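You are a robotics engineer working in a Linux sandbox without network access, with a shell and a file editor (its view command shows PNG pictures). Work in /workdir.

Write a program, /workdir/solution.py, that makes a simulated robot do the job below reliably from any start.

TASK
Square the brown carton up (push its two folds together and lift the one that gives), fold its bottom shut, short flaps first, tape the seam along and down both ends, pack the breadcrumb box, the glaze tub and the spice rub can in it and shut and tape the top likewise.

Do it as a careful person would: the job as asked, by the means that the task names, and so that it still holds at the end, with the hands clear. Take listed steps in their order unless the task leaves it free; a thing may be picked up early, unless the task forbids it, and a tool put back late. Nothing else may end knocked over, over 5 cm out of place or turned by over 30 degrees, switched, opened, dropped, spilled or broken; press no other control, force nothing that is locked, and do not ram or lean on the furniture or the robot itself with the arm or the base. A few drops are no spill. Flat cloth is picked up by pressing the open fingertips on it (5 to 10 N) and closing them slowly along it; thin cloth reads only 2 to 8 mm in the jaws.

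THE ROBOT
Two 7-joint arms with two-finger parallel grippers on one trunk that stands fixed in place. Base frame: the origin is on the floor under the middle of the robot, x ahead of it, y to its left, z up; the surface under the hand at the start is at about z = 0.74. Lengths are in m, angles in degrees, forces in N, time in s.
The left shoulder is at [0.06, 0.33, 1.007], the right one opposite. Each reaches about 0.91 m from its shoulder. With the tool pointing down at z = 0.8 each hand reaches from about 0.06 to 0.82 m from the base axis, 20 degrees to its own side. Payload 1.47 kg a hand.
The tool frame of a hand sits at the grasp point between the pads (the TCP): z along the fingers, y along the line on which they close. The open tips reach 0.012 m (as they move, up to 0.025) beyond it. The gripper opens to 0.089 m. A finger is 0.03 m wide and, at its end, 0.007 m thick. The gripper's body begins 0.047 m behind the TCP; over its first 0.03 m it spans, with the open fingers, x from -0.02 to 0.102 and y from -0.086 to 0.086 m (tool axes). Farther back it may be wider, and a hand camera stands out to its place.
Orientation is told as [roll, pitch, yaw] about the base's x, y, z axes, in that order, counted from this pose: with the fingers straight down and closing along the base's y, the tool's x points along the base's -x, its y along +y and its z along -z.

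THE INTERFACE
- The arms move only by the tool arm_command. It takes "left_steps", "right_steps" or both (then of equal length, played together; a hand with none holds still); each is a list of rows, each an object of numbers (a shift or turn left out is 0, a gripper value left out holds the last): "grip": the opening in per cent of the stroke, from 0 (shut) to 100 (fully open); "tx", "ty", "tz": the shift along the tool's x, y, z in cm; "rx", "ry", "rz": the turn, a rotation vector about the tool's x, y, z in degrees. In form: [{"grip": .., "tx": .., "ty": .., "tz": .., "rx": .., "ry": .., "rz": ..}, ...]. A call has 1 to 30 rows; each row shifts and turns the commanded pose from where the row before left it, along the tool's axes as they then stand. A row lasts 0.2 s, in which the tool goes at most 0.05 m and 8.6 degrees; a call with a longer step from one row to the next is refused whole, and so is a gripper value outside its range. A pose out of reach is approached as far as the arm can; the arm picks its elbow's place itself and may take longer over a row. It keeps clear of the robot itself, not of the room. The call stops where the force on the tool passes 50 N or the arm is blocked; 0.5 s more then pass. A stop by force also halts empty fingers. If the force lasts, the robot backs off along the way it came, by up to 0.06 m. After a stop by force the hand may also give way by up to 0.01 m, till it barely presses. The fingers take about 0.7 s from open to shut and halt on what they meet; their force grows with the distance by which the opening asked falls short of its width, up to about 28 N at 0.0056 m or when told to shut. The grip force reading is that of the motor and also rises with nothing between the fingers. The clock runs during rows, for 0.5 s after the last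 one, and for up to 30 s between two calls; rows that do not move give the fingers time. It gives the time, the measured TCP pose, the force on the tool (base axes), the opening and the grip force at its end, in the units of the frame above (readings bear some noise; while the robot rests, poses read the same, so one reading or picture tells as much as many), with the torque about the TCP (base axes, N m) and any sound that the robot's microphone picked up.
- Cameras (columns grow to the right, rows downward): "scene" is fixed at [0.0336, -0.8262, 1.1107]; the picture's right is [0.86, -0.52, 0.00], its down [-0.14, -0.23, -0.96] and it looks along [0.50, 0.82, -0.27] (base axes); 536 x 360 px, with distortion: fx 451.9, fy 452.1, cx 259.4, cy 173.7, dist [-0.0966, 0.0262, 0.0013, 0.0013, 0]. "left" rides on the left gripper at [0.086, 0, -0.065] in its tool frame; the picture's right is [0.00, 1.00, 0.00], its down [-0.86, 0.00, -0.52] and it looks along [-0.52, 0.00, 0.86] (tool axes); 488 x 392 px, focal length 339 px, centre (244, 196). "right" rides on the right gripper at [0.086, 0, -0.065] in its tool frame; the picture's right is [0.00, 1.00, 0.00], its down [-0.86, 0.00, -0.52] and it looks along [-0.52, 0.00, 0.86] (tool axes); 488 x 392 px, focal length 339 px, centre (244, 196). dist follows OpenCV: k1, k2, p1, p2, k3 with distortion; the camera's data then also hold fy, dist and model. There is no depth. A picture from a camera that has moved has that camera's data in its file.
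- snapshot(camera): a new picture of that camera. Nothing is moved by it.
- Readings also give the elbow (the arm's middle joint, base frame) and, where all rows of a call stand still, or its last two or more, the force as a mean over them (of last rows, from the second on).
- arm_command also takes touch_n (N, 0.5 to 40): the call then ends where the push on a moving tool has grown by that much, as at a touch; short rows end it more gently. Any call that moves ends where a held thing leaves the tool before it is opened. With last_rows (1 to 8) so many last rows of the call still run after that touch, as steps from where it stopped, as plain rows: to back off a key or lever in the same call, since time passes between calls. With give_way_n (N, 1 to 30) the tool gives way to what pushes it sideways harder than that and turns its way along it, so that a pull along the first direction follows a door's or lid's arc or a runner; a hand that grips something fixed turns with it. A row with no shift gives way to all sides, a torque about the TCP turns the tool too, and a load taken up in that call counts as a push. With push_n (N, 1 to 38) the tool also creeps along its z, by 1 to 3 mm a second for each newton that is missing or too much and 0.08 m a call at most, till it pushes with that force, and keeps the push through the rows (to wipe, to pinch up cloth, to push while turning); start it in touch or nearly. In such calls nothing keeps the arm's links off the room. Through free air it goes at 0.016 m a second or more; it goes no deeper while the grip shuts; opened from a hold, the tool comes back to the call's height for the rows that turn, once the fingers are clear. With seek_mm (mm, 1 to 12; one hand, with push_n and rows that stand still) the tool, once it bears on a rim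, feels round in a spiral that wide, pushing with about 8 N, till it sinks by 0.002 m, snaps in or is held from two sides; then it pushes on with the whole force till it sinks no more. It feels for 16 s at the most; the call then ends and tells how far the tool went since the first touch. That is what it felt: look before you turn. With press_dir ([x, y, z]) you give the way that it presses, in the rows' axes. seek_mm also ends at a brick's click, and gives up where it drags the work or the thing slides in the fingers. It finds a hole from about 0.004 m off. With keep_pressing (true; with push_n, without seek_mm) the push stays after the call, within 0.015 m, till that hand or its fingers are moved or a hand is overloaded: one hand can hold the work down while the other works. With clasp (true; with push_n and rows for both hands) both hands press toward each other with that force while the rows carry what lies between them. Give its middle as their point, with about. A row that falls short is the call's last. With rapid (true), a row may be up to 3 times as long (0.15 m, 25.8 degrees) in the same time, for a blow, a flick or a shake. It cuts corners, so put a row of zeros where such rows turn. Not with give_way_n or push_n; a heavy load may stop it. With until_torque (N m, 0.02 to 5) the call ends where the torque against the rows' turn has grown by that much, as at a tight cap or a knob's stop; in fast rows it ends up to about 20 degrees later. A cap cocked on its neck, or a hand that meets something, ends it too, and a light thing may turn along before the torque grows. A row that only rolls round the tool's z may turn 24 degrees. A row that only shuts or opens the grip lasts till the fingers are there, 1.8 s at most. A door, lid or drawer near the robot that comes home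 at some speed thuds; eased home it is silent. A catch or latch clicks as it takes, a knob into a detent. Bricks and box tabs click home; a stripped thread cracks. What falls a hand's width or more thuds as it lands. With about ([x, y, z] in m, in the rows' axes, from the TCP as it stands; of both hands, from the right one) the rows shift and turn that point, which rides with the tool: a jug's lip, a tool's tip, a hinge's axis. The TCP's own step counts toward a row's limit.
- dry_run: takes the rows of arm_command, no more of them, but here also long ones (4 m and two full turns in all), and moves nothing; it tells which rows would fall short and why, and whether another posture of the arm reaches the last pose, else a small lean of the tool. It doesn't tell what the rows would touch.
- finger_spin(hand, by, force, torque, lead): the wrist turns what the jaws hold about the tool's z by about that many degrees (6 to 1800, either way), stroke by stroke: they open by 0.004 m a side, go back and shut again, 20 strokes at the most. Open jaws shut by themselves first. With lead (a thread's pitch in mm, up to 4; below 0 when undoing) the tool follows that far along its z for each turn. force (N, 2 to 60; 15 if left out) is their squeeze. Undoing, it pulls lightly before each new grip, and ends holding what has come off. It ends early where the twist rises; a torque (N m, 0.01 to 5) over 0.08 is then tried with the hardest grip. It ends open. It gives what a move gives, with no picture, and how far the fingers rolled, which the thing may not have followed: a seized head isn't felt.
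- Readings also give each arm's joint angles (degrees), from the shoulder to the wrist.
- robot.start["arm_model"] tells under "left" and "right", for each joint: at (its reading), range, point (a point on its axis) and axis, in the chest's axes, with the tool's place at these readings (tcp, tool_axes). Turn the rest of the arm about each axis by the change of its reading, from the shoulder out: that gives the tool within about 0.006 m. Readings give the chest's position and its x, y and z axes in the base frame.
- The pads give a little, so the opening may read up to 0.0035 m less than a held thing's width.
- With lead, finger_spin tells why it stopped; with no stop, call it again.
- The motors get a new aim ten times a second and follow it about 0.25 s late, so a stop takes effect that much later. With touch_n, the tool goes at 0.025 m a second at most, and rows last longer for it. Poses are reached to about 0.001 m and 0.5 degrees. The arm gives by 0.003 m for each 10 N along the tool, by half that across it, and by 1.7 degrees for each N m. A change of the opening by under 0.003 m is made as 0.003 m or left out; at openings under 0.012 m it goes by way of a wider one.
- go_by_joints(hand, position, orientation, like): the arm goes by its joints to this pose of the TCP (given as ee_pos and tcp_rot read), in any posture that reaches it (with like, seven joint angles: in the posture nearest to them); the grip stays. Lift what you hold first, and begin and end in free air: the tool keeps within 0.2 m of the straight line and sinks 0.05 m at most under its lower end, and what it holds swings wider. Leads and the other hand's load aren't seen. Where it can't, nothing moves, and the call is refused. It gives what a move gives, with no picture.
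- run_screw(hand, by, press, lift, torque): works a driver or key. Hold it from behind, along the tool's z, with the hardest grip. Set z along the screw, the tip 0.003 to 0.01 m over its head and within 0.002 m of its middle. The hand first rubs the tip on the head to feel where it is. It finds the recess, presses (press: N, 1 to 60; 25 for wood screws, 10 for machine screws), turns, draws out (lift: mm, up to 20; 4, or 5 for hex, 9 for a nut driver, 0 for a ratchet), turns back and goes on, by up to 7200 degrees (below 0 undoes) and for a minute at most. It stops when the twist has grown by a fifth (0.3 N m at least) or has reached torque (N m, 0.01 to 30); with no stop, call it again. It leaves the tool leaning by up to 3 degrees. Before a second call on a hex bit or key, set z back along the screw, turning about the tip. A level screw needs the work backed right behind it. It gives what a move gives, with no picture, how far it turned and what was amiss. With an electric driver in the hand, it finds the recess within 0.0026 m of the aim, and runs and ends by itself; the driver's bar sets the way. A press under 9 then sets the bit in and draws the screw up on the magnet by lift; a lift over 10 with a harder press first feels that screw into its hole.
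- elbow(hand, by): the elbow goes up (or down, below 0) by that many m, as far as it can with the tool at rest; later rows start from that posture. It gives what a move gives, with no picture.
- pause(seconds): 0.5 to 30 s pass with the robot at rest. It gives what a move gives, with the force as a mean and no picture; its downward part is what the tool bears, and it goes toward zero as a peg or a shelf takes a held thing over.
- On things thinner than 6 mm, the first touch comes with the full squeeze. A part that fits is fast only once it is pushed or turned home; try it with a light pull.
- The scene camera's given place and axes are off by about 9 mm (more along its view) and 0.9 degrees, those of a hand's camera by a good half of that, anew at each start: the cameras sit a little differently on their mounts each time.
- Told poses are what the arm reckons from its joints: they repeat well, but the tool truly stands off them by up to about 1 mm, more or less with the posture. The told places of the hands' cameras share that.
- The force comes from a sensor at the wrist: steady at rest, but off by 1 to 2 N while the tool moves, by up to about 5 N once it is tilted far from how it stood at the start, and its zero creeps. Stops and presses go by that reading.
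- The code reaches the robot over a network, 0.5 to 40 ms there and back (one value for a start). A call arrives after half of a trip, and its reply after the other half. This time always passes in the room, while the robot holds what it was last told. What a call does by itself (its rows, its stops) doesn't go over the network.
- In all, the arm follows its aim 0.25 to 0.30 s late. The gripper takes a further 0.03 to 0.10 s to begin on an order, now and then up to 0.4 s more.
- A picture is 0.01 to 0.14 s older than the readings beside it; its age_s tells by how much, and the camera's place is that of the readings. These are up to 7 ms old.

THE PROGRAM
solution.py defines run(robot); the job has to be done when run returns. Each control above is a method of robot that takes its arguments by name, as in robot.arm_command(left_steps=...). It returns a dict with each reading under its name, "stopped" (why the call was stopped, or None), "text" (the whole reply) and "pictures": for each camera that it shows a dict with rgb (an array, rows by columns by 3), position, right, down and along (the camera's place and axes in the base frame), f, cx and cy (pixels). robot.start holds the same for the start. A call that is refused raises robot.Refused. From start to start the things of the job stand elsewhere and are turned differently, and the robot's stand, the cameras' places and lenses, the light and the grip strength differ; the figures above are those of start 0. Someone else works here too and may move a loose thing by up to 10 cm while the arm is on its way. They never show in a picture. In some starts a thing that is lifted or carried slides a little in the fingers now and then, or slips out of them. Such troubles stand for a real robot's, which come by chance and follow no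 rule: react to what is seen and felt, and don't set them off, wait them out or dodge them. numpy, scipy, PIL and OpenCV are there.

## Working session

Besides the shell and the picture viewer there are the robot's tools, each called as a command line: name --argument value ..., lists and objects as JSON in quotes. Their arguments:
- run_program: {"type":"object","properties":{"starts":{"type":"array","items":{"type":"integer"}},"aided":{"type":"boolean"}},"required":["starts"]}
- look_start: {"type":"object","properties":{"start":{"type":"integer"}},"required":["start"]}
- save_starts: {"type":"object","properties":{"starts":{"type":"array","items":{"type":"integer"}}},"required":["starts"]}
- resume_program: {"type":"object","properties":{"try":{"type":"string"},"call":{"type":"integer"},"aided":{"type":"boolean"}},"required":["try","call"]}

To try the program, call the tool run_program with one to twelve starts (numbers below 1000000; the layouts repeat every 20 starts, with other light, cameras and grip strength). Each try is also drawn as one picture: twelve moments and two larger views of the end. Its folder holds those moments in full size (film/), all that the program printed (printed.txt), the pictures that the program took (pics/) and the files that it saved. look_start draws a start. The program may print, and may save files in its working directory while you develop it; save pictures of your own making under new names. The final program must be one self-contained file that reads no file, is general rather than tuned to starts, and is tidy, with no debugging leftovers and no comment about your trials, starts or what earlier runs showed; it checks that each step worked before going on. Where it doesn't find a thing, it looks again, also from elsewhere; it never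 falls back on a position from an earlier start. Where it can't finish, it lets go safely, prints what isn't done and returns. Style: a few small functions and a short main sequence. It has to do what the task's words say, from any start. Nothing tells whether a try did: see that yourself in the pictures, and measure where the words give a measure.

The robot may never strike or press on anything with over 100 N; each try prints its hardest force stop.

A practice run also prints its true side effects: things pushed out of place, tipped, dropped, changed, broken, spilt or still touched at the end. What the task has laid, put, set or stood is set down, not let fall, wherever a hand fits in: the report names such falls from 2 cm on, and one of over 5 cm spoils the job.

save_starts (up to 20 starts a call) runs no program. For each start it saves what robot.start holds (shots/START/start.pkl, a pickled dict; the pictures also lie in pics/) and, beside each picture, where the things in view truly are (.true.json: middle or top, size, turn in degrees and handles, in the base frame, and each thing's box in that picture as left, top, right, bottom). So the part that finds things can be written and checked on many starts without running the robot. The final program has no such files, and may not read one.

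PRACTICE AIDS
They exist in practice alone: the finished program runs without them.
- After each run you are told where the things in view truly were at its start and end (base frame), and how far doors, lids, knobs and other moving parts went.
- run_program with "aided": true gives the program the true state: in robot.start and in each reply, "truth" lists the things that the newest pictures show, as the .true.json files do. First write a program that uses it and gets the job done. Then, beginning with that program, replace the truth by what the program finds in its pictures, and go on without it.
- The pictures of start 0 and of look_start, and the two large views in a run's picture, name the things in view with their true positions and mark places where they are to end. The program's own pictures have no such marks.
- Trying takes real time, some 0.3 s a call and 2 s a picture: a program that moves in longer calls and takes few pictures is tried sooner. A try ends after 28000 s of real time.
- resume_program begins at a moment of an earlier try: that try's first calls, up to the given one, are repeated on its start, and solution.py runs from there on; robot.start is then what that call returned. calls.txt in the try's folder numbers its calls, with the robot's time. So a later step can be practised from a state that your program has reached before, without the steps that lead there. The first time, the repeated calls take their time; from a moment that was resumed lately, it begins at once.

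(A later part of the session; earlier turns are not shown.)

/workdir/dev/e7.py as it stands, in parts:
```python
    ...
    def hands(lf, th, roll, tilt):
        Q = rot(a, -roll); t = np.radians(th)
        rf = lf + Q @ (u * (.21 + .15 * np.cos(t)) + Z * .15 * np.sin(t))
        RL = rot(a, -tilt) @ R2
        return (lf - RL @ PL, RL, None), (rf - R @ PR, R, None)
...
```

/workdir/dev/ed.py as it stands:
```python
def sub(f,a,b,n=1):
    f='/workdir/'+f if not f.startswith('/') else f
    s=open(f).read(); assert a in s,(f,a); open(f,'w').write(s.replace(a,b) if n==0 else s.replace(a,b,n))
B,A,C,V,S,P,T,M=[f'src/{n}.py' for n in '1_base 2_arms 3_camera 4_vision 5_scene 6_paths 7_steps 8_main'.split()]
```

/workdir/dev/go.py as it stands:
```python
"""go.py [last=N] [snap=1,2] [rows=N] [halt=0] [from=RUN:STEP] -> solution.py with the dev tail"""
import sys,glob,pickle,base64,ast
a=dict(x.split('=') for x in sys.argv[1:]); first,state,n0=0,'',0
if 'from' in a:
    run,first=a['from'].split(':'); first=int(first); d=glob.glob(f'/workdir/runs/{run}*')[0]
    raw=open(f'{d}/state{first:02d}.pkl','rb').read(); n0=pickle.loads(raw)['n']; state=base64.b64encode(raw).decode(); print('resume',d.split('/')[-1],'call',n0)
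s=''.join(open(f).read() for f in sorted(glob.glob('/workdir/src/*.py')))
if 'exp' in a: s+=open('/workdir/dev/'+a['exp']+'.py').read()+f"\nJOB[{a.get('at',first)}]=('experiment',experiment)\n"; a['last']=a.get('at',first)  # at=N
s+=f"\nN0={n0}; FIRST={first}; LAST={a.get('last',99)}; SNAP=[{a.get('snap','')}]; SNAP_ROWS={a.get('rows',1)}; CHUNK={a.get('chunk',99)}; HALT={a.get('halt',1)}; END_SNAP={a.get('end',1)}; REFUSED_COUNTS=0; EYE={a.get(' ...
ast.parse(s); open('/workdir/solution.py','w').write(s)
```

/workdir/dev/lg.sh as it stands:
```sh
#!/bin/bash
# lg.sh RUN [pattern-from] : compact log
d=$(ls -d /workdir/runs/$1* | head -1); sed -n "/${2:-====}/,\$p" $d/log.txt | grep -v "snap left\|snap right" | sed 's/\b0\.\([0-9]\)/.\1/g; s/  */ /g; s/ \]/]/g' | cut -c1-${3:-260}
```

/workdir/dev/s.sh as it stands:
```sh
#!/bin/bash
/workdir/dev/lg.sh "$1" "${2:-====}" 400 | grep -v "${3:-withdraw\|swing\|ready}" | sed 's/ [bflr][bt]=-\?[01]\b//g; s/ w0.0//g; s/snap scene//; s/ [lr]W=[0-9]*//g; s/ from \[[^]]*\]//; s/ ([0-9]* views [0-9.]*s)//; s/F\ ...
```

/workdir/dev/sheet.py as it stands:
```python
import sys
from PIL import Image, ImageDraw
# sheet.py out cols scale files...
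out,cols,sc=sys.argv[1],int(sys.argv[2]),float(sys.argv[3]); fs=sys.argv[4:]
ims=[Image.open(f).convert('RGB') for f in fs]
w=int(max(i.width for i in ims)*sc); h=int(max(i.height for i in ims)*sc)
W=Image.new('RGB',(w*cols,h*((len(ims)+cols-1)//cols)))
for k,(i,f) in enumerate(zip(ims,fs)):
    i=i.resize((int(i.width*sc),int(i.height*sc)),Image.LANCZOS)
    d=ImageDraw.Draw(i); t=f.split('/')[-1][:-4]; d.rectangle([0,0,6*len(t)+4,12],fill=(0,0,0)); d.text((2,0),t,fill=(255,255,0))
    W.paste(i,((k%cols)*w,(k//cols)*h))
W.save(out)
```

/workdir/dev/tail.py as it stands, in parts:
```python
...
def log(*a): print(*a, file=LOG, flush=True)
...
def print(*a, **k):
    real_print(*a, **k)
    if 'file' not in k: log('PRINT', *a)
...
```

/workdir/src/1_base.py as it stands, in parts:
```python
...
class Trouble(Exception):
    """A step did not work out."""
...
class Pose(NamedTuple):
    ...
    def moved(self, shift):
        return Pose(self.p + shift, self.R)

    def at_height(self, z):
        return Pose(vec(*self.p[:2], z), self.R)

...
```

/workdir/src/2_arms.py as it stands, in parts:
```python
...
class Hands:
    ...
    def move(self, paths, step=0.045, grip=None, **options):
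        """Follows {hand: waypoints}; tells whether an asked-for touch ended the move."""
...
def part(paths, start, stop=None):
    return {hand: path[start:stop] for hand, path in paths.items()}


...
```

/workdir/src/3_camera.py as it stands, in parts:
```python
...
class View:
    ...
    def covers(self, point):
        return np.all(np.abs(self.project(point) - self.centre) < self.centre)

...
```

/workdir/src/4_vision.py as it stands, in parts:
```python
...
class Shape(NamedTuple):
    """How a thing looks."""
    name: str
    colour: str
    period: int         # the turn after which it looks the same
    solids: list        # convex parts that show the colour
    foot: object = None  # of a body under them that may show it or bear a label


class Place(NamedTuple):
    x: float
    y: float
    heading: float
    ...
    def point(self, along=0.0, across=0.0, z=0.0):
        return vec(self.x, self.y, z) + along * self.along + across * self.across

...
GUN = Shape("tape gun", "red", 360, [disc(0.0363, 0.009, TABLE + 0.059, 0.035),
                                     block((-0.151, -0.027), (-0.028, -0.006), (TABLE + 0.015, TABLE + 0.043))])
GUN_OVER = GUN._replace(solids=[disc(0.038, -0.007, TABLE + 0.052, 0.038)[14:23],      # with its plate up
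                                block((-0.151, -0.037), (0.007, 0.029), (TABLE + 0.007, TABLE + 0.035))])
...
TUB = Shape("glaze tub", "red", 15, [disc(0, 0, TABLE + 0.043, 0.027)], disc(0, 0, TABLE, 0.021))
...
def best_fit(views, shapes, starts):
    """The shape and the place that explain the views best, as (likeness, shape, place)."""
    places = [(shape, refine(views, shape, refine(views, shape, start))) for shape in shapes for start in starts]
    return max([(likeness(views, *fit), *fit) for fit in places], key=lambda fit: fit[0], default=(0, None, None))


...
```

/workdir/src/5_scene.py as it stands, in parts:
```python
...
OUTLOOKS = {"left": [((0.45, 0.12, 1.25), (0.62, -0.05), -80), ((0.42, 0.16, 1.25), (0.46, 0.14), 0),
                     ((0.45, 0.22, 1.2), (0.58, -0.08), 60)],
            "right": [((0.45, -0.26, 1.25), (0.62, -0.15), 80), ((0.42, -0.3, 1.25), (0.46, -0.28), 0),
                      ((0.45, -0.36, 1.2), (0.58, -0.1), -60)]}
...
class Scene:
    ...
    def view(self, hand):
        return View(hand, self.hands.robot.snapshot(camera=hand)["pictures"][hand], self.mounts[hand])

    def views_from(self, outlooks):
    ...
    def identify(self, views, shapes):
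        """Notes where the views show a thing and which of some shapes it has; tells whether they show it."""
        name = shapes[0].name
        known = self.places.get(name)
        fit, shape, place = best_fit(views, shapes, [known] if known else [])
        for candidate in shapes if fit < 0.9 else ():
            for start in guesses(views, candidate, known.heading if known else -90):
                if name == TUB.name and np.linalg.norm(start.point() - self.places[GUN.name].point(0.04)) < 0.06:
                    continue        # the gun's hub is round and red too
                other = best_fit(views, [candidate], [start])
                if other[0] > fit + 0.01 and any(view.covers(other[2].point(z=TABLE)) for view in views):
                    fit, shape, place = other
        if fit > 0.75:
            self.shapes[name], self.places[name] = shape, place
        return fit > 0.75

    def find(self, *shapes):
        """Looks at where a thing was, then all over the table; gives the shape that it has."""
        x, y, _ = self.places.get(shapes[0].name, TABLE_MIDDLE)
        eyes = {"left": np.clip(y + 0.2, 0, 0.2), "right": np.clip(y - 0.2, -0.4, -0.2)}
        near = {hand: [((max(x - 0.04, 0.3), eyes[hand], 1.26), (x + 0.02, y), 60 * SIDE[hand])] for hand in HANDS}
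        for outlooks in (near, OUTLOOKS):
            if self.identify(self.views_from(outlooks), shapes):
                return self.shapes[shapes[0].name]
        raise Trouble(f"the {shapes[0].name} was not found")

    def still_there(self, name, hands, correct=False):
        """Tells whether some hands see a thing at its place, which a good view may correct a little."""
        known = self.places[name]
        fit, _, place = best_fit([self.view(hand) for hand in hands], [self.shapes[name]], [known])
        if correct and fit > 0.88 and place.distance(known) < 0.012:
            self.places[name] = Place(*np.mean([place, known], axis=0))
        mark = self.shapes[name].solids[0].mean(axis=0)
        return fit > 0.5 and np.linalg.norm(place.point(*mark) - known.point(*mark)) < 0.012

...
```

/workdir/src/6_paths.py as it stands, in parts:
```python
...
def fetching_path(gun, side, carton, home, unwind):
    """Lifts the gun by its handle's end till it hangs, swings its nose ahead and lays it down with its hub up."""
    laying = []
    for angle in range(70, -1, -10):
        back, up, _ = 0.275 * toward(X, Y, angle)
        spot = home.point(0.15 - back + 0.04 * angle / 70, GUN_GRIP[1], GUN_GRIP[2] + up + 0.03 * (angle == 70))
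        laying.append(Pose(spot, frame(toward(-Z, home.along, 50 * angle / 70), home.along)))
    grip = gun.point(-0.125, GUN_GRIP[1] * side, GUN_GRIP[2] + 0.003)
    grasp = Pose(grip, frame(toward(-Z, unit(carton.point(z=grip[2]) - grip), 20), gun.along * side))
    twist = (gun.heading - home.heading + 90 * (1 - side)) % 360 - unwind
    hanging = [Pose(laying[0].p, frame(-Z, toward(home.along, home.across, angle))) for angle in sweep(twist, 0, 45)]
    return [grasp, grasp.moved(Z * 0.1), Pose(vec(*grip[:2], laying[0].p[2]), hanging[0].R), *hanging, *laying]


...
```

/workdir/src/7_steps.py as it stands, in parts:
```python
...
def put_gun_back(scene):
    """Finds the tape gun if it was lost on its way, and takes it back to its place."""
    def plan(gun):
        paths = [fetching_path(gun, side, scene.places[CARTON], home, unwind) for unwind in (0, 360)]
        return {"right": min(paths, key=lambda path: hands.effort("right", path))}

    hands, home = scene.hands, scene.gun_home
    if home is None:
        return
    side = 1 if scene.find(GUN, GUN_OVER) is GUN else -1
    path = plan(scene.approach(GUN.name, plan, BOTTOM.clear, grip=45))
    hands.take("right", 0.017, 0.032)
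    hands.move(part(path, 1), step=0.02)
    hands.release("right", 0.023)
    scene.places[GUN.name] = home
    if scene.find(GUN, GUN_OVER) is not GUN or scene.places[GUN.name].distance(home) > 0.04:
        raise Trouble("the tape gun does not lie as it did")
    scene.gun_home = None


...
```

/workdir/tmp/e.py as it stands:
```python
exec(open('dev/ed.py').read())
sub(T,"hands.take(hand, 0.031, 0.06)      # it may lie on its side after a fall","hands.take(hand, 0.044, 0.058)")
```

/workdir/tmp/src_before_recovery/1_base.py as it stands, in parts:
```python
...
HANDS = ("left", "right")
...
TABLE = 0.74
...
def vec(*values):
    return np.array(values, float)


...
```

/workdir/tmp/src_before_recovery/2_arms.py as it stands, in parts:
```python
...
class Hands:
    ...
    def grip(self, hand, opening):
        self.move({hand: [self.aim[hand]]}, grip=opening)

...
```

View /workdir/tmp/a.png

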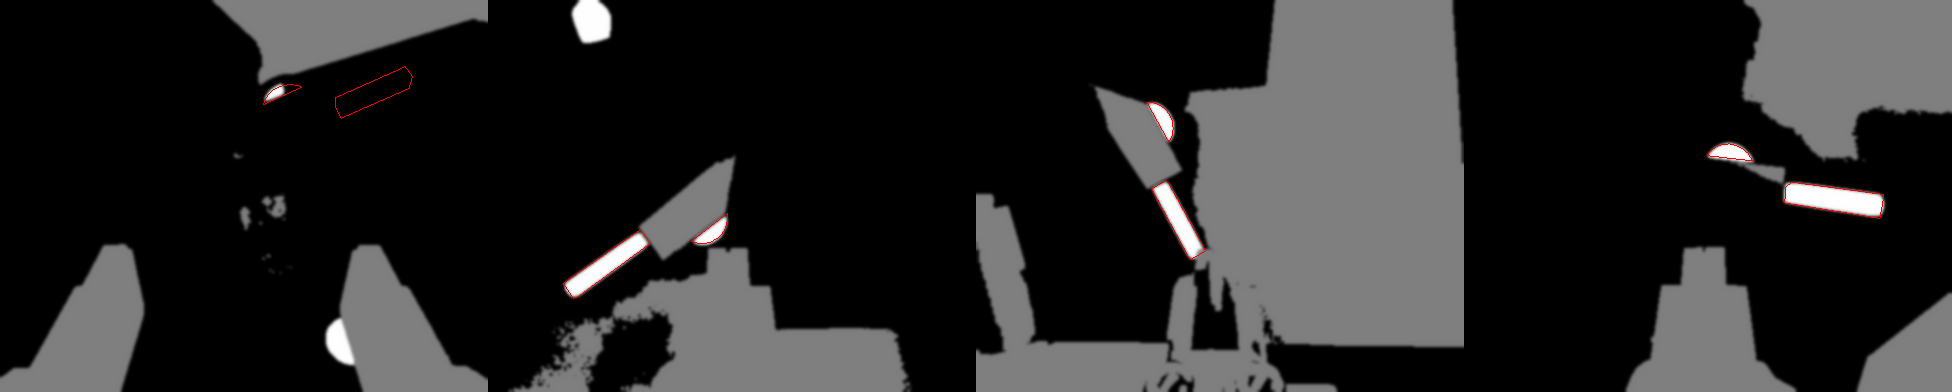

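```bash
cd /workdir && python3 - <<'E'
exec(open('dev/ed.py').read())
sub(S,'''        for outlooks in (near, OUTLOOKS):
            if self.identify(self.views_from(outlooks), shapes):
                return self.shapes[shapes[0].name]
''','''        for outlooks in (near, OUTLOOKS):
            views = self.views_from(outlooks)
            one_sided = [[view for view in views if view.hand == hand] for hand in HANDS]       # the carton may hide it
            if any(len(some) >= len(outlooks["left"]) and self.identify(some, shapes) for some in [views] + one_sided):
                return self.shapes[shapes[0].name]
''')
E
sed -n '/def find(self/,/was not found/p' src/5_scene.py
```

```text
    def find(self, *shapes):
        """Looks at where a thing was, then all over the table; gives the shape that it has."""
        x, y, _ = self.places.get(shapes[0].name, TABLE_MIDDLE)
        eyes = {"left": np.clip(y + 0.2, 0, 0.2), "right": np.clip(y - 0.2, -0.4, -0.2)}
        near = {hand: [((max(x - 0.04, 0.3), eyes[hand], 1.26), (x + 0.02, y), 60 * SIDE[hand])] for hand in HANDS}
        for outlooks in (near, OUTLOOKS):
            views = self.views_from(outlooks)
            one_sided = [[view for view in views if view.hand == hand] for hand in HANDS]       # the carton may hide it
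            if any(len(some) >= len(outlooks["left"]) and self.identify(some, shapes) for some in [views] + one_sided):
                return self.shapes[shapes[0].name]
        raise Trouble(f"the {shapes[0].name} was not found")
```

```bash
cd /workdir && python3 - <<'E'
exec(open('dev/ed.py').read())
s=open(S).read(); a=s.index('        for outlooks in (near, OUTLOOKS):'); b=s.index('    def still_there')
open(S,'w').write(s[:a]+'''        if not self.identify(self.views_from(near), shapes):
            views = self.views_from(OUTLOOKS)
            one_sided = [[view for view in views if view.hand == hand] for hand in HANDS]       # the carton may hide it
            if not any(self.identify(some, shapes) for some in (views, *one_sided) if some):
                raise Trouble(f"the {shapes[0].name} was not found")
        return self.shapes[shapes[0].name]

'''+s[b:])
E
python3 dev/go.py from=068_start58:6 exp=x2 snap=6 rows=3 chunk=12 shows=0; grep -E "^16[01] " runs/068_start58/log.txt | cut -c1-150
```

```text
resume 068_start58 call 136
160 277.9 let_go left=3 |L [0.333 -0.124 0.965] F[0.1 0.2 1. ] w70.3 |R [0.476 -0.414 1.062] F[1.2 -1.3 0.3] w0.0
161 280.6 let_go>withdraw left=11 right=11 |L [0.42 0.03 1.077] F[-0.1 0.2 0.3] w70.0 |R [0.476 -0.415 1.079] F[0. -0.5 0.4] w0.0
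```

resume_program --try "068_start58" --call 161 --aided true

```text
start 58: the program ran to its end; ended at 374 s after 52 calls; force stops 0; side effects: none; picture: runs/069_start58/film.png
truly, at the start (base frame, m): brown carton middle [0.447, -0.071, 0.742], turned -105.0 degrees; breadcrumb box middle [0.314, 0.137, 0.76], turned -82.0 degrees; brown carton inside top [0.404, -0.059, 0.818], turned -105.0 degrees; glaze tub middle [0.437, 0.143, 0.761], turned -179.0 degrees; spice rub can middle [0.356, 0.241, 0.758], turned -142.0 degrees; brown carton back wall middle [0.408, -0.216, 0.751], turned to 178.0 degrees (shut 90.0, open 0.0); brown carton left wall middle [0.454, -0.042, 0.748], turned to 2.0 degrees (shut 90.0, open 0.0); brown carton back top flap middle [0.494, -0.238, 0.751], turned to 0.0 degrees (shut 90.0, open 0.0); brown carton front top flap middle [0.533, -0.093, 0.742], turned to 0.0 degrees (shut 90.0, open 0.0); brown carton left top flap middle [0.537, -0.063, 0.748], turned to 0.0 degrees (shut 90.0, open 0.0); brown carton right wall middle [0.401, -0.245, 0.744], turned to 2.0 degrees (shut 90.0, open 0.0); brown carton back bottom flap middle [0.323, -0.193, 0.751], turned to 0.0 degrees (shut 90.0, open 0.0); brown carton front bottom flap middle [0.361, -0.048, 0.742], turned to 0.0 degrees (shut 90.0, open 0.0); brown carton left bottom flap middle [0.372, -0.02, 0.748], turned to 0.0 degrees (shut 90.0, open 0.0); brown carton right top flap middle [0.483, -0.267, 0.744], turned to -0.0 degrees (shut 90.0, open 0.0); brown carton right bottom flap middle [0.319, -0.223, 0.744], turned to -0.0 degrees (shut 90.0, open 0.0)
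truly, at the end (base frame, m): brown carton middle [0.325, -0.022, 0.866], turned -177.0 degrees; brown carton inside top [0.329, -0.098, 0.911], turned -177.0 degrees; brown carton front bottom flap middle [0.327, -0.052, 0.94], turned to 53.0 degrees (shut 90.0, open 0.0); brown carton left bottom flap middle [0.394, -0.093, 0.914], turned to 88.8 degrees (shut 90.0, open 0.0); brown carton back bottom flap middle [0.325, -0.145, 0.94], turned to 53.0 degrees (shut 90.0, open 0.0); brown carton right bottom flap middle [0.257, -0.104, 0.914], turned to 88.8 degrees (shut 90.0, open 0.0); brown carton left wall middle [0.433, -0.093, 0.866], turned to 87.4 degrees (shut 90.0, open 0.0); brown carton back wall middle [0.327, -0.175, 0.866], turned to 92.6 degrees (shut 90.0, open 0.0); red tape gun middle [0.463, -0.481, 0.769], turned 12.0 degrees; brown carton right wall middle [0.219, -0.104, 0.866], turned to 87.4 degrees (shut 90.0, open 0.0); brown carton back top flap middle [0.327, -0.175, 0.778], turned to 1.1 degrees (shut 90.0, open 0.0); brown carton left top flap middle [0.432, -0.093, 0.782], turned to 1.5 degrees (shut 90.0, open 0.0)
truly, parts that move: brown carton back wall turns from 90 (shut) to 0 (open) degrees: 178 at the start, 45 to 178 on the way, 92.6 at the end; brown carton left wall turns from 90 (shut) to 0 (open) degrees: 2 at the start, 2 to 135.1 on the way, 87.4 at the end; brown carton back top flap turns from 90 (shut) to 0 (open) degrees: 0 at the start, 0 to 4.1 on the way, 1.1 at the end; brown carton front top flap turns from 90 (shut) to 0 (open) degrees: 0 at the start, -1.7 to 0.8 on the way, 0.3 at the end; brown carton left top flap turns from 90 (shut) to 0 (open) degrees: 0 at the start, 0 to 1.5 on the way, 1.5 at the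 end; brown carton right wall turns from 90 (shut) to 0 (open) degrees: 2 at the start, 2 to 135 on the way, 87.4 at the end; brown carton back bottom flap turns from 90 (shut) to 0 (open) degrees: 0 at the start, -2.1 to 90.3 on the way, 53 at the end; brown carton front bottom flap turns from 90 (shut) to 0 (open) degrees: 0 at the start, 0 to 90.3 on the way, 53 at the end
```

```bash
cd /workdir && dev/s.sh 069_start58 "==== 6" "withdraw\|snap" 210 | sed 's/|L \[[^]]*\] w[0-9.]* //' | head -60; python3 dev/sheet.py tmp/a.png 4 0.9 $(ls -v runs/069_start58/pics/*scene.png | tail -12)
```

```text
==== 6 experiment (after call 136)
137 286.3 experiment>put_gun_back>find>views_from>swing>go_by_joints hand=left q[-8 -12 54 96 3 63 108] |R [.476 -.414 1.08] 
140 290.3 experiment>put_gun_back>find>views_from>swing>go_by_joints hand=right |R [.411 -.381 1.154] q[-16 -43 21 133 -24 67 68]
 FIT#1 experiment>put_gun_back>find>identify tape gun[0/2] .29 [ .472 -.496 16.682] TRUE 
 FIT#2 experiment>put_gun_back>find>identify tape gun[0/1] .22 [ .394 -.317 -128.345] TRUE 
 FIT#3 experiment>put_gun_back>find>identify tape gun[0/1] .23 [ .623 -.097 56.414] TRUE 
 FIT#4 experiment>put_gun_back>find>identify tape gun[0/1] .17 [ .406 -.22 40.436] TRUE 
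 FIT#5 experiment>put_gun_back>find>identify tape gun[0/1] .45 [ .519 -.194 29.752] TRUE 
142 293.7 experiment>put_gun_back>find>views_from>swing>go_by_joints hand=left q[-10 -12 29 98 25 84 -1] |R [.412 -.381 1.154] 
143 296.5 experiment>put_gun_back>find>views_from>swing>go_by_joints hand=left q[ 0 -25 7 128 58 60 -104] |R [.411 -.381 1.154] 
145 299.8 experiment>put_gun_back>find>views_from>swing>go_by_joints hand=left q[-3 -52 26 137 12 56 18] |R [.411 -.381 1.154] 
147 302.1 experiment>put_gun_back>find>views_from>swing>go_by_joints hand=left q[-6 -36 28 130 12 52 80] |R [.411 -.381 1.154] 
149 306.1 experiment>put_gun_back>find>views_from>swing>go_by_joints hand=right |R [.477 -.278 1.147] F[.7 -1.5 -.8] q[59 -49 -51 127 2 57 -78]
151 308.0 experiment>put_gun_back>find>views_from>swing>go_by_joints hand=right |R [.432 -.287 1.147] F[1. -1.3 -.8] q[24 -47 -22 138 7 55 -41]
152 309.5 experiment>put_gun_back>find>views_from>swing>go_by_joints hand=right |R [.388 -.297 1.147] q[-9 -58 10 144 13 58 -4]
154 311.9 experiment>put_gun_back>find>views_from>swing>go_by_joints hand=right |R [.451 -.281 1.126] q[-6 -41 11 137 8 52 65]
 FIT#6 experiment>put_gun_back>find><genexpr>>identify tape gun[1/2] .18 [ .46 -.48 11.994] TRUE [.52, -.196, .767] yaw=29.0 tilt=176
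 FIT#7 experiment>put_gun_back>find><genexpr>>identify tape gun[0/1] .46 [ .406 .171 -64.856] TRUE [.52, -.196, .767] yaw=29.0 tilt=176
 FIT#8 experiment>put_gun_back>find><genexpr>>identify tape gun[0/1] .27 [ .34 -.289 -153.986] TRUE [.52, -.196, .767] yaw=29.0 tilt=176
 FIT#9 experiment>put_gun_back>find><genexpr>>identify tape gun[0/1] .43 [ .422 .174 -92.073] TRUE [.52, -.196, .767] yaw=29.0 tilt=176
 FIT#10 experiment>put_gun_back>find><genexpr>>identify tape gun[0/1] .28 [ .428 .2 -34.229] TRUE [.52, -.196, .767] yaw=29.0 tilt=176
 FIT#11 experiment>put_gun_back>find><genexpr>>identify tape gun[0/1] .55 [ .518 -.195 29.554] TRUE [.52, -.196, .767] yaw=29.0 tilt=176
 FIT#12 experiment>put_gun_back>find><genexpr>>identify tape gun[1/2] .18 [ .46 -.48 11.994] TRUE [.52, -.196, .767] yaw=29.0 tilt=176
 FIT#13 experiment>put_gun_back>find><genexpr>>identify tape gun[0/1] .46 [ .403 .17 -60.056] TRUE [.52, -.196, .767] yaw=29.0 tilt=176
 FIT#14 experiment>put_gun_back>find><genexpr>>identify tape gun[0/1] .28 [ .431 .201 -37.451] TRUE [.52, -.196, .767] yaw=29.0 tilt=176
 FIT#15 experiment>put_gun_back>find><genexpr>>identify tape gun[0/2] .00 [ .46 -.48 11.994] TRUE [.52, -.196, .767] yaw=29.0 tilt=176
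 FIT#16 experiment>put_gun_back>find><genexpr>>identify tape gun[0/1] .44 [ .34 -.287 -155.102] TRUE [.52, -.196, .767] yaw=29.0 tilt=176
 FIT#17 experiment>put_gun_back>find><genexpr>>identify tape gun[0/1] .71 [ .438 .16 -105.618] TRUE [.52, -.196, .767] yaw=29.0 tilt=176
 FIT#18 experiment>put_gun_back>find><genexpr>>identify tape gun[0/1] .96 [ .518 -.194 29.549] TRUE [.52, -.196, .767] yaw=29.0 tilt=176
 FIT#19 experiment>put_gun_back>find><genexpr>>identify tape gun[0/1] .30 [ .445 .175 -62.265] TRUE [.52, -.196, .767] yaw=29.0 tilt=176
157 319.4 experiment>put_gun_back>ready>swing>go_by_joints hand=right |R [.42 -.33 1.08] q[-22 -24 18 121 7 83 145]
158 320.8 experiment>put_gun_back>ready r4 |R [.402 -.241 1.044] w40.0
 FIT#20 experiment>put_gun_back>still_there tape gun[0/1] .95 [ .523 -.194 28.904] TRUE [.52, -.196, .767] yaw=29.0 tilt=176
160 331.9 experiment>put_gun_back r12 touch_n=5 |R [.403 -.24 .81] F[.7 -1.1 -.2] w40.0
162 334.4 experiment>put_gun_back r2 touch_n=5 |R [.403 -.241 .772] w40.0 STOP stopped in row 2 (right hand): the force on the tool changed by as much as was asked; the commanded pose
 FIT#21 experiment>put_gun_back>still_there tape gun[0/1] .95 [ .519 -.197 29.449] TRUE [.52, -.196, .767] yaw=29.0 tilt=176
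164 336.6 experiment>put_gun_back>take>shift r1 |R [.404 -.242 .775] F[0. -2.5 4.9] w22.1 GRIP19.8
165 340.4 experiment>put_gun_back r12 |R [.403 -.241 1.002] F[-.2 -1.5 .1] w22.1
167 343.6 experiment>put_gun_back r12 |R [.496 -.383 1.056] F[.5 -.1 -4.] w22.1
169 346.2 experiment>put_gun_back r6 |R [.558 -.477 1.057] F[.2 0. -3.9] w22.1
171 349.2 experiment>put_gun_back r12 |R [.558 -.478 1.057] F[-.2 -.4 -3.3] w22.1
173 352.4 experiment>put_gun_back r12 |R [.558 -.478 1.057] F[.8 -.5 -4.7] w22.1
175 354.4 experiment>put_gun_back r6 |R [.558 -.477 1.056] F[.9 -.8 -4.7] w22.1
177 357.4 experiment>put_gun_back r12 |R [.415 -.507 .933] w22.1
179 360.3 experiment>put_gun_back r11 |R [.345 -.524 .778] F[.3 2.4 20.2] w22.1
181 362.8 experiment>put_gun_back>release>shift r1 |R [.344 -.524 .78] w44.8
183 368.5 experiment>put_gun_back>find>views_from>swing>go_by_joints hand=left q[0 -10 48 96 0 63 109] |R [.42 -.523 1.079] w44.8
186 373.5 experiment>put_gun_back>find>views_from>swing>go_by_joints hand=right |R [.411 -.381 1.155] w44.8 q[-16 -43 20 133 -24 67 68]
 FIT#22 experiment>put_gun_back>find>identify tape gun[0/2] .97 [ .464 -.478 13.072] TRUE [.463, -.481, .769] yaw=12.0 tilt=0
```

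View /workdir/tmp/a.png

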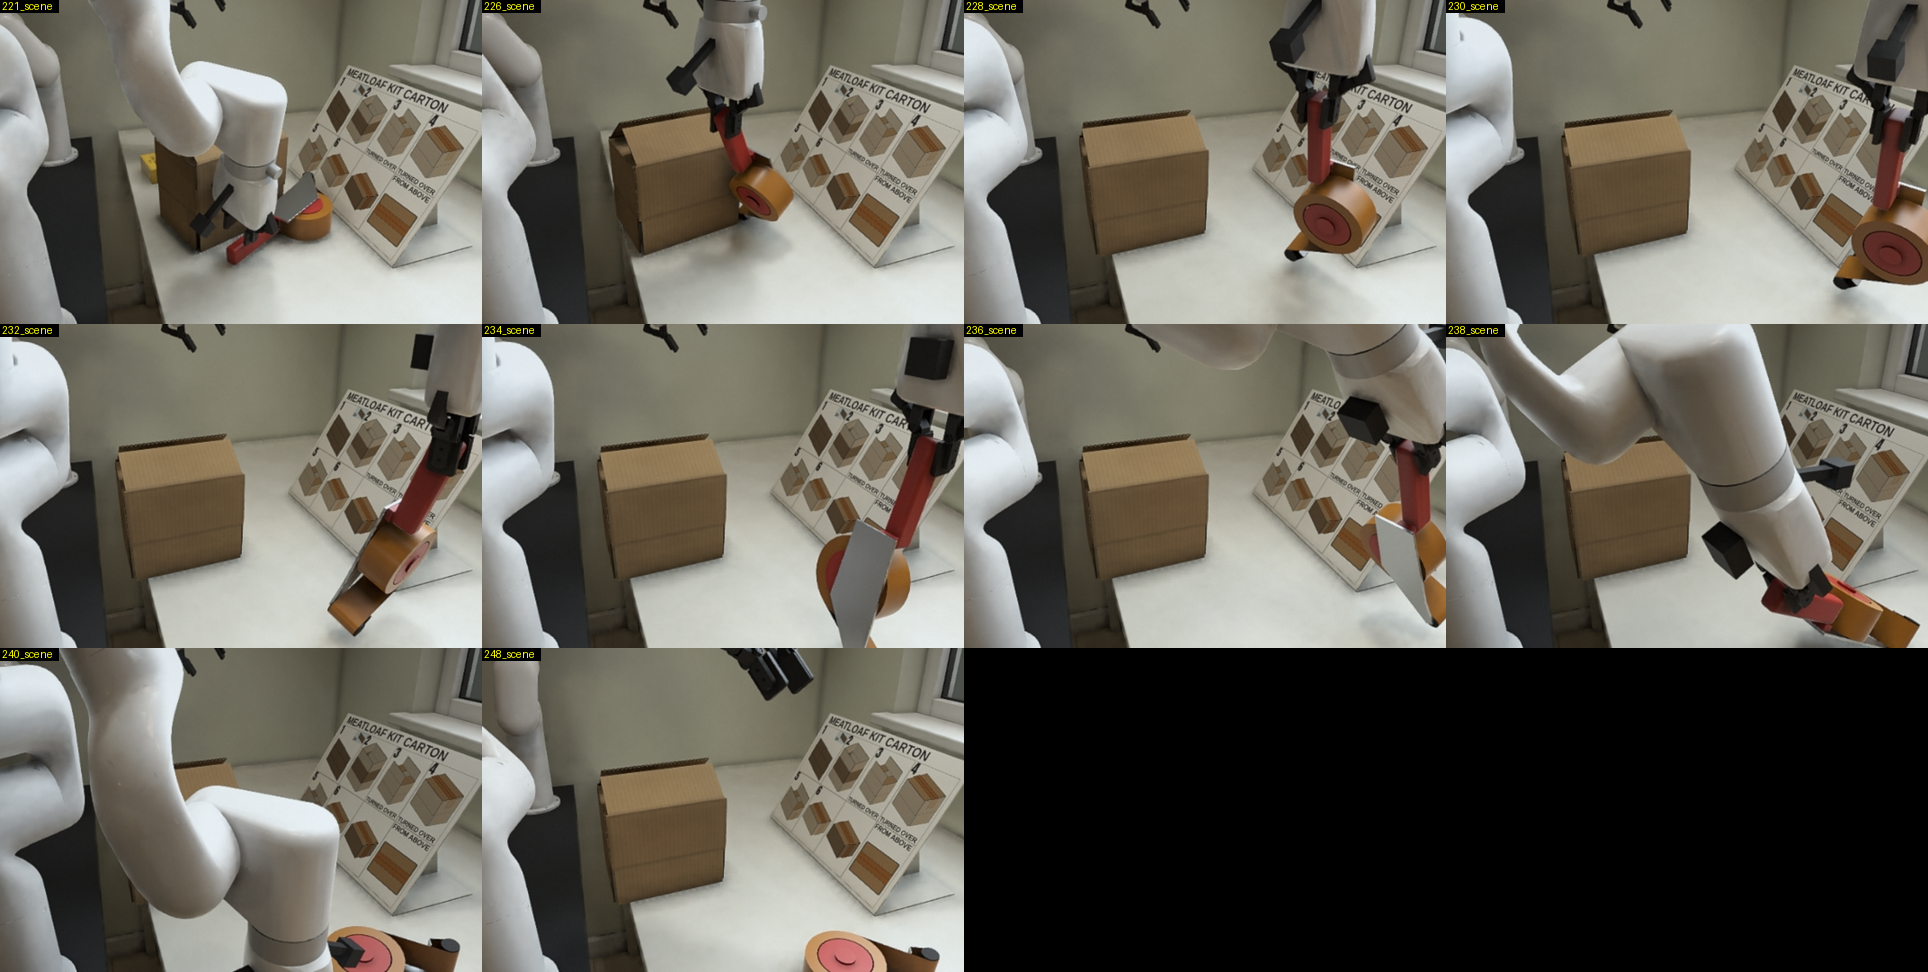

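```bash
cd /workdir
python3 - <<'E'
exec(open('dev/ed.py').read())
sub(P,'''    return [grasp, grasp.moved(Z * 0.1), Pose(vec(*grip[:2], laying[0].p[2]), hanging[0].R), *hanging, *laying]
''','''    freed = grasp.moved(vec(0, np.clip(home.y - gun.y, -0.13, 0), 0.008))      # from the carton
    return [grasp, freed, Pose(freed.at_height(laying[0].p[2]).p, hanging[0].R), *hanging, *laying]
''')
sub(T,'''    hands.move(part(path, 1), step=0.02)
''','''    hands.move(part(path, 1, -1), step=0.02)
    hands.move(part(path, -1), touch_n=10)
''')
sub(V,'''    foot: object = None  # of a body under them that may show it or bear a label
''','''    foot: object = None  # of a body under them that may show it or bear a label

    def mark(self, place):
        """The middle of its first part."""
        return place.point(*self.solids[0].mean(axis=0))
''')
sub(S,'''        fit, shape, place = best_fit(views, shapes, [known] if known else [])
''','''        twins = [self.shapes[other].mark(place) for other, place in self.places.items()     # the tub and the gun's hub
                 if other != name and self.shapes[other].colour == shapes[0].colour]
        fit, shape, place = best_fit(views, shapes, [known] if known else [])
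''')
sub(S,'''                if name == TUB.name and np.linalg.norm(start.point() - self.places[GUN.name].point(0.04)) < 0.06:
                    continue        # the gun's hub is round and red too
                other = best_fit(views, [candidate], [start])
                if other[0] > fit + 0.01 and any(view.covers(other[2].point(z=TABLE)) for view in views):
                    fit, shape, place = other
''','''                score, _, spot = best_fit(views, [candidate], [start])
                if (score > fit + 0.01 and any(view.covers(spot.point(z=TABLE)) for view in views)
                        and all(np.linalg.norm(candidate.mark(spot) - twin) > 0.05 for twin in twins)):
                    fit, shape, place = score, candidate, spot
''')
sub(S,'''        known = self.places[name]
        fit, _, place = best_fit([self.view(hand) for hand in hands], [self.shapes[name]], [known])''','''        known = self.places[name]
        fit, shape, place = best_fit([self.view(hand) for hand in hands], [self.shapes[name]], [known])''')
sub(S,'''        mark = self.shapes[name].solids[0].mean(axis=0)
        return fit > 0.5 and np.linalg.norm(place.point(*mark) - known.point(*mark)) < 0.012''','''        return fit > 0.5 and np.linalg.norm(shape.mark(place) - shape.mark(known)) < 0.012''')
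E
python3 - <<'E'
import glob,re,numpy as np
for f in sorted(glob.glob('/workdir/runs/0[56]*/log.txt')):
    step=0; prev=None
    for l in open(f):
        if l.startswith('===='): step=int(l.split()[1])
        m=re.match(r'\s+FIT#(\d+) (\S*still\S*) ([a-z ]*)\[\d/\d\] (\S+) \[([^\]]*)\] from \[([^\]]*)\].*TRUE +(?:mid=)?\[([^\]]*)\]',l)
        if m:
            fr=np.array(m[6].split(),float)[:2]; t=np.array(m[7].replace(',',' ').split(),float)[:2]; d=np.linalg.norm(fr-t)
            if d>.015 and '57' not in f and '53' not in f: print(f.split('/')[-2],step,m[1],m[2],m[3],m[4],f'{d*1000:.0f}mm')
E
```

```text
062_start31 12 43 pack>put_in>still_there glaze tub 0.79 59mm
062_start33 13 58 pack>put_in>still_there spice rub can 0.46 75mm
062_start37 6 29 tape>hold_seam>still_there carton 0.71 25mm
064_start41 12 52 pack>put_in>still_there glaze tub 0.92 49mm
064_start42 11 41 pack>put_in>still_there breadcrumb box 0.33 98mm
064_start43 12 49 pack>put_in>still_there glaze tub 0.44 99mm
066_start44 1 12 experiment>topple>still_there glaze tub 0.47 70mm
068_start56 12 49 pack>put_in>still_there glaze tub 0.47 63mm
```

```bash
cd /workdir; ls; ls src dev; wc -l src/*.py
```

```text
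dev
pics
runs
shots
solution.py
src
start0
tmp
dev:
cal_test.py
cam.py
col_test.py
crop.py
e1.py
e10.py
e11.py
e12.py
e13.py
e14.py
e15.py
e16.py
e17.py
e18.py
e2.py
e3.py
e4.py
e5.py
e6.py
e7.py
e8.py
e9.py
ed.py
fake.py
fit_test.py
fold.py
go.py
gun.py
insp.py
kin.py
last.sh
layouts.py
lg.sh
lib0.py
mk.sh
plan0.py
rl.py
s.sh
scan1.py
scan2.py
scan3.py
scan4.py
scan5.py
scan6.py
scan7.py
scan8.py
scanlib.py
sheet.py
src.py
sum.sh
t_cmp.py
t_col.py
t_fits.py
t_like.py
t_mask.py
t_post.py
t_seam.py
t_set.py
t_survey.py
t_table.py
t_var.py
t_wrist.py
tail.py
tl.py
x1.py
x2.py

src:
1_base.py
2_arms.py
3_camera.py
4_vision.py
5_scene.py
6_paths.py
7_steps.py
8_main.py
   90 src/1_base.py
  298 src/2_arms.py
  102 src/3_camera.py
  199 src/4_vision.py
  187 src/5_scene.py
  214 src/6_paths.py
  465 src/7_steps.py
   22 src/8_main.py
 1577 total
```

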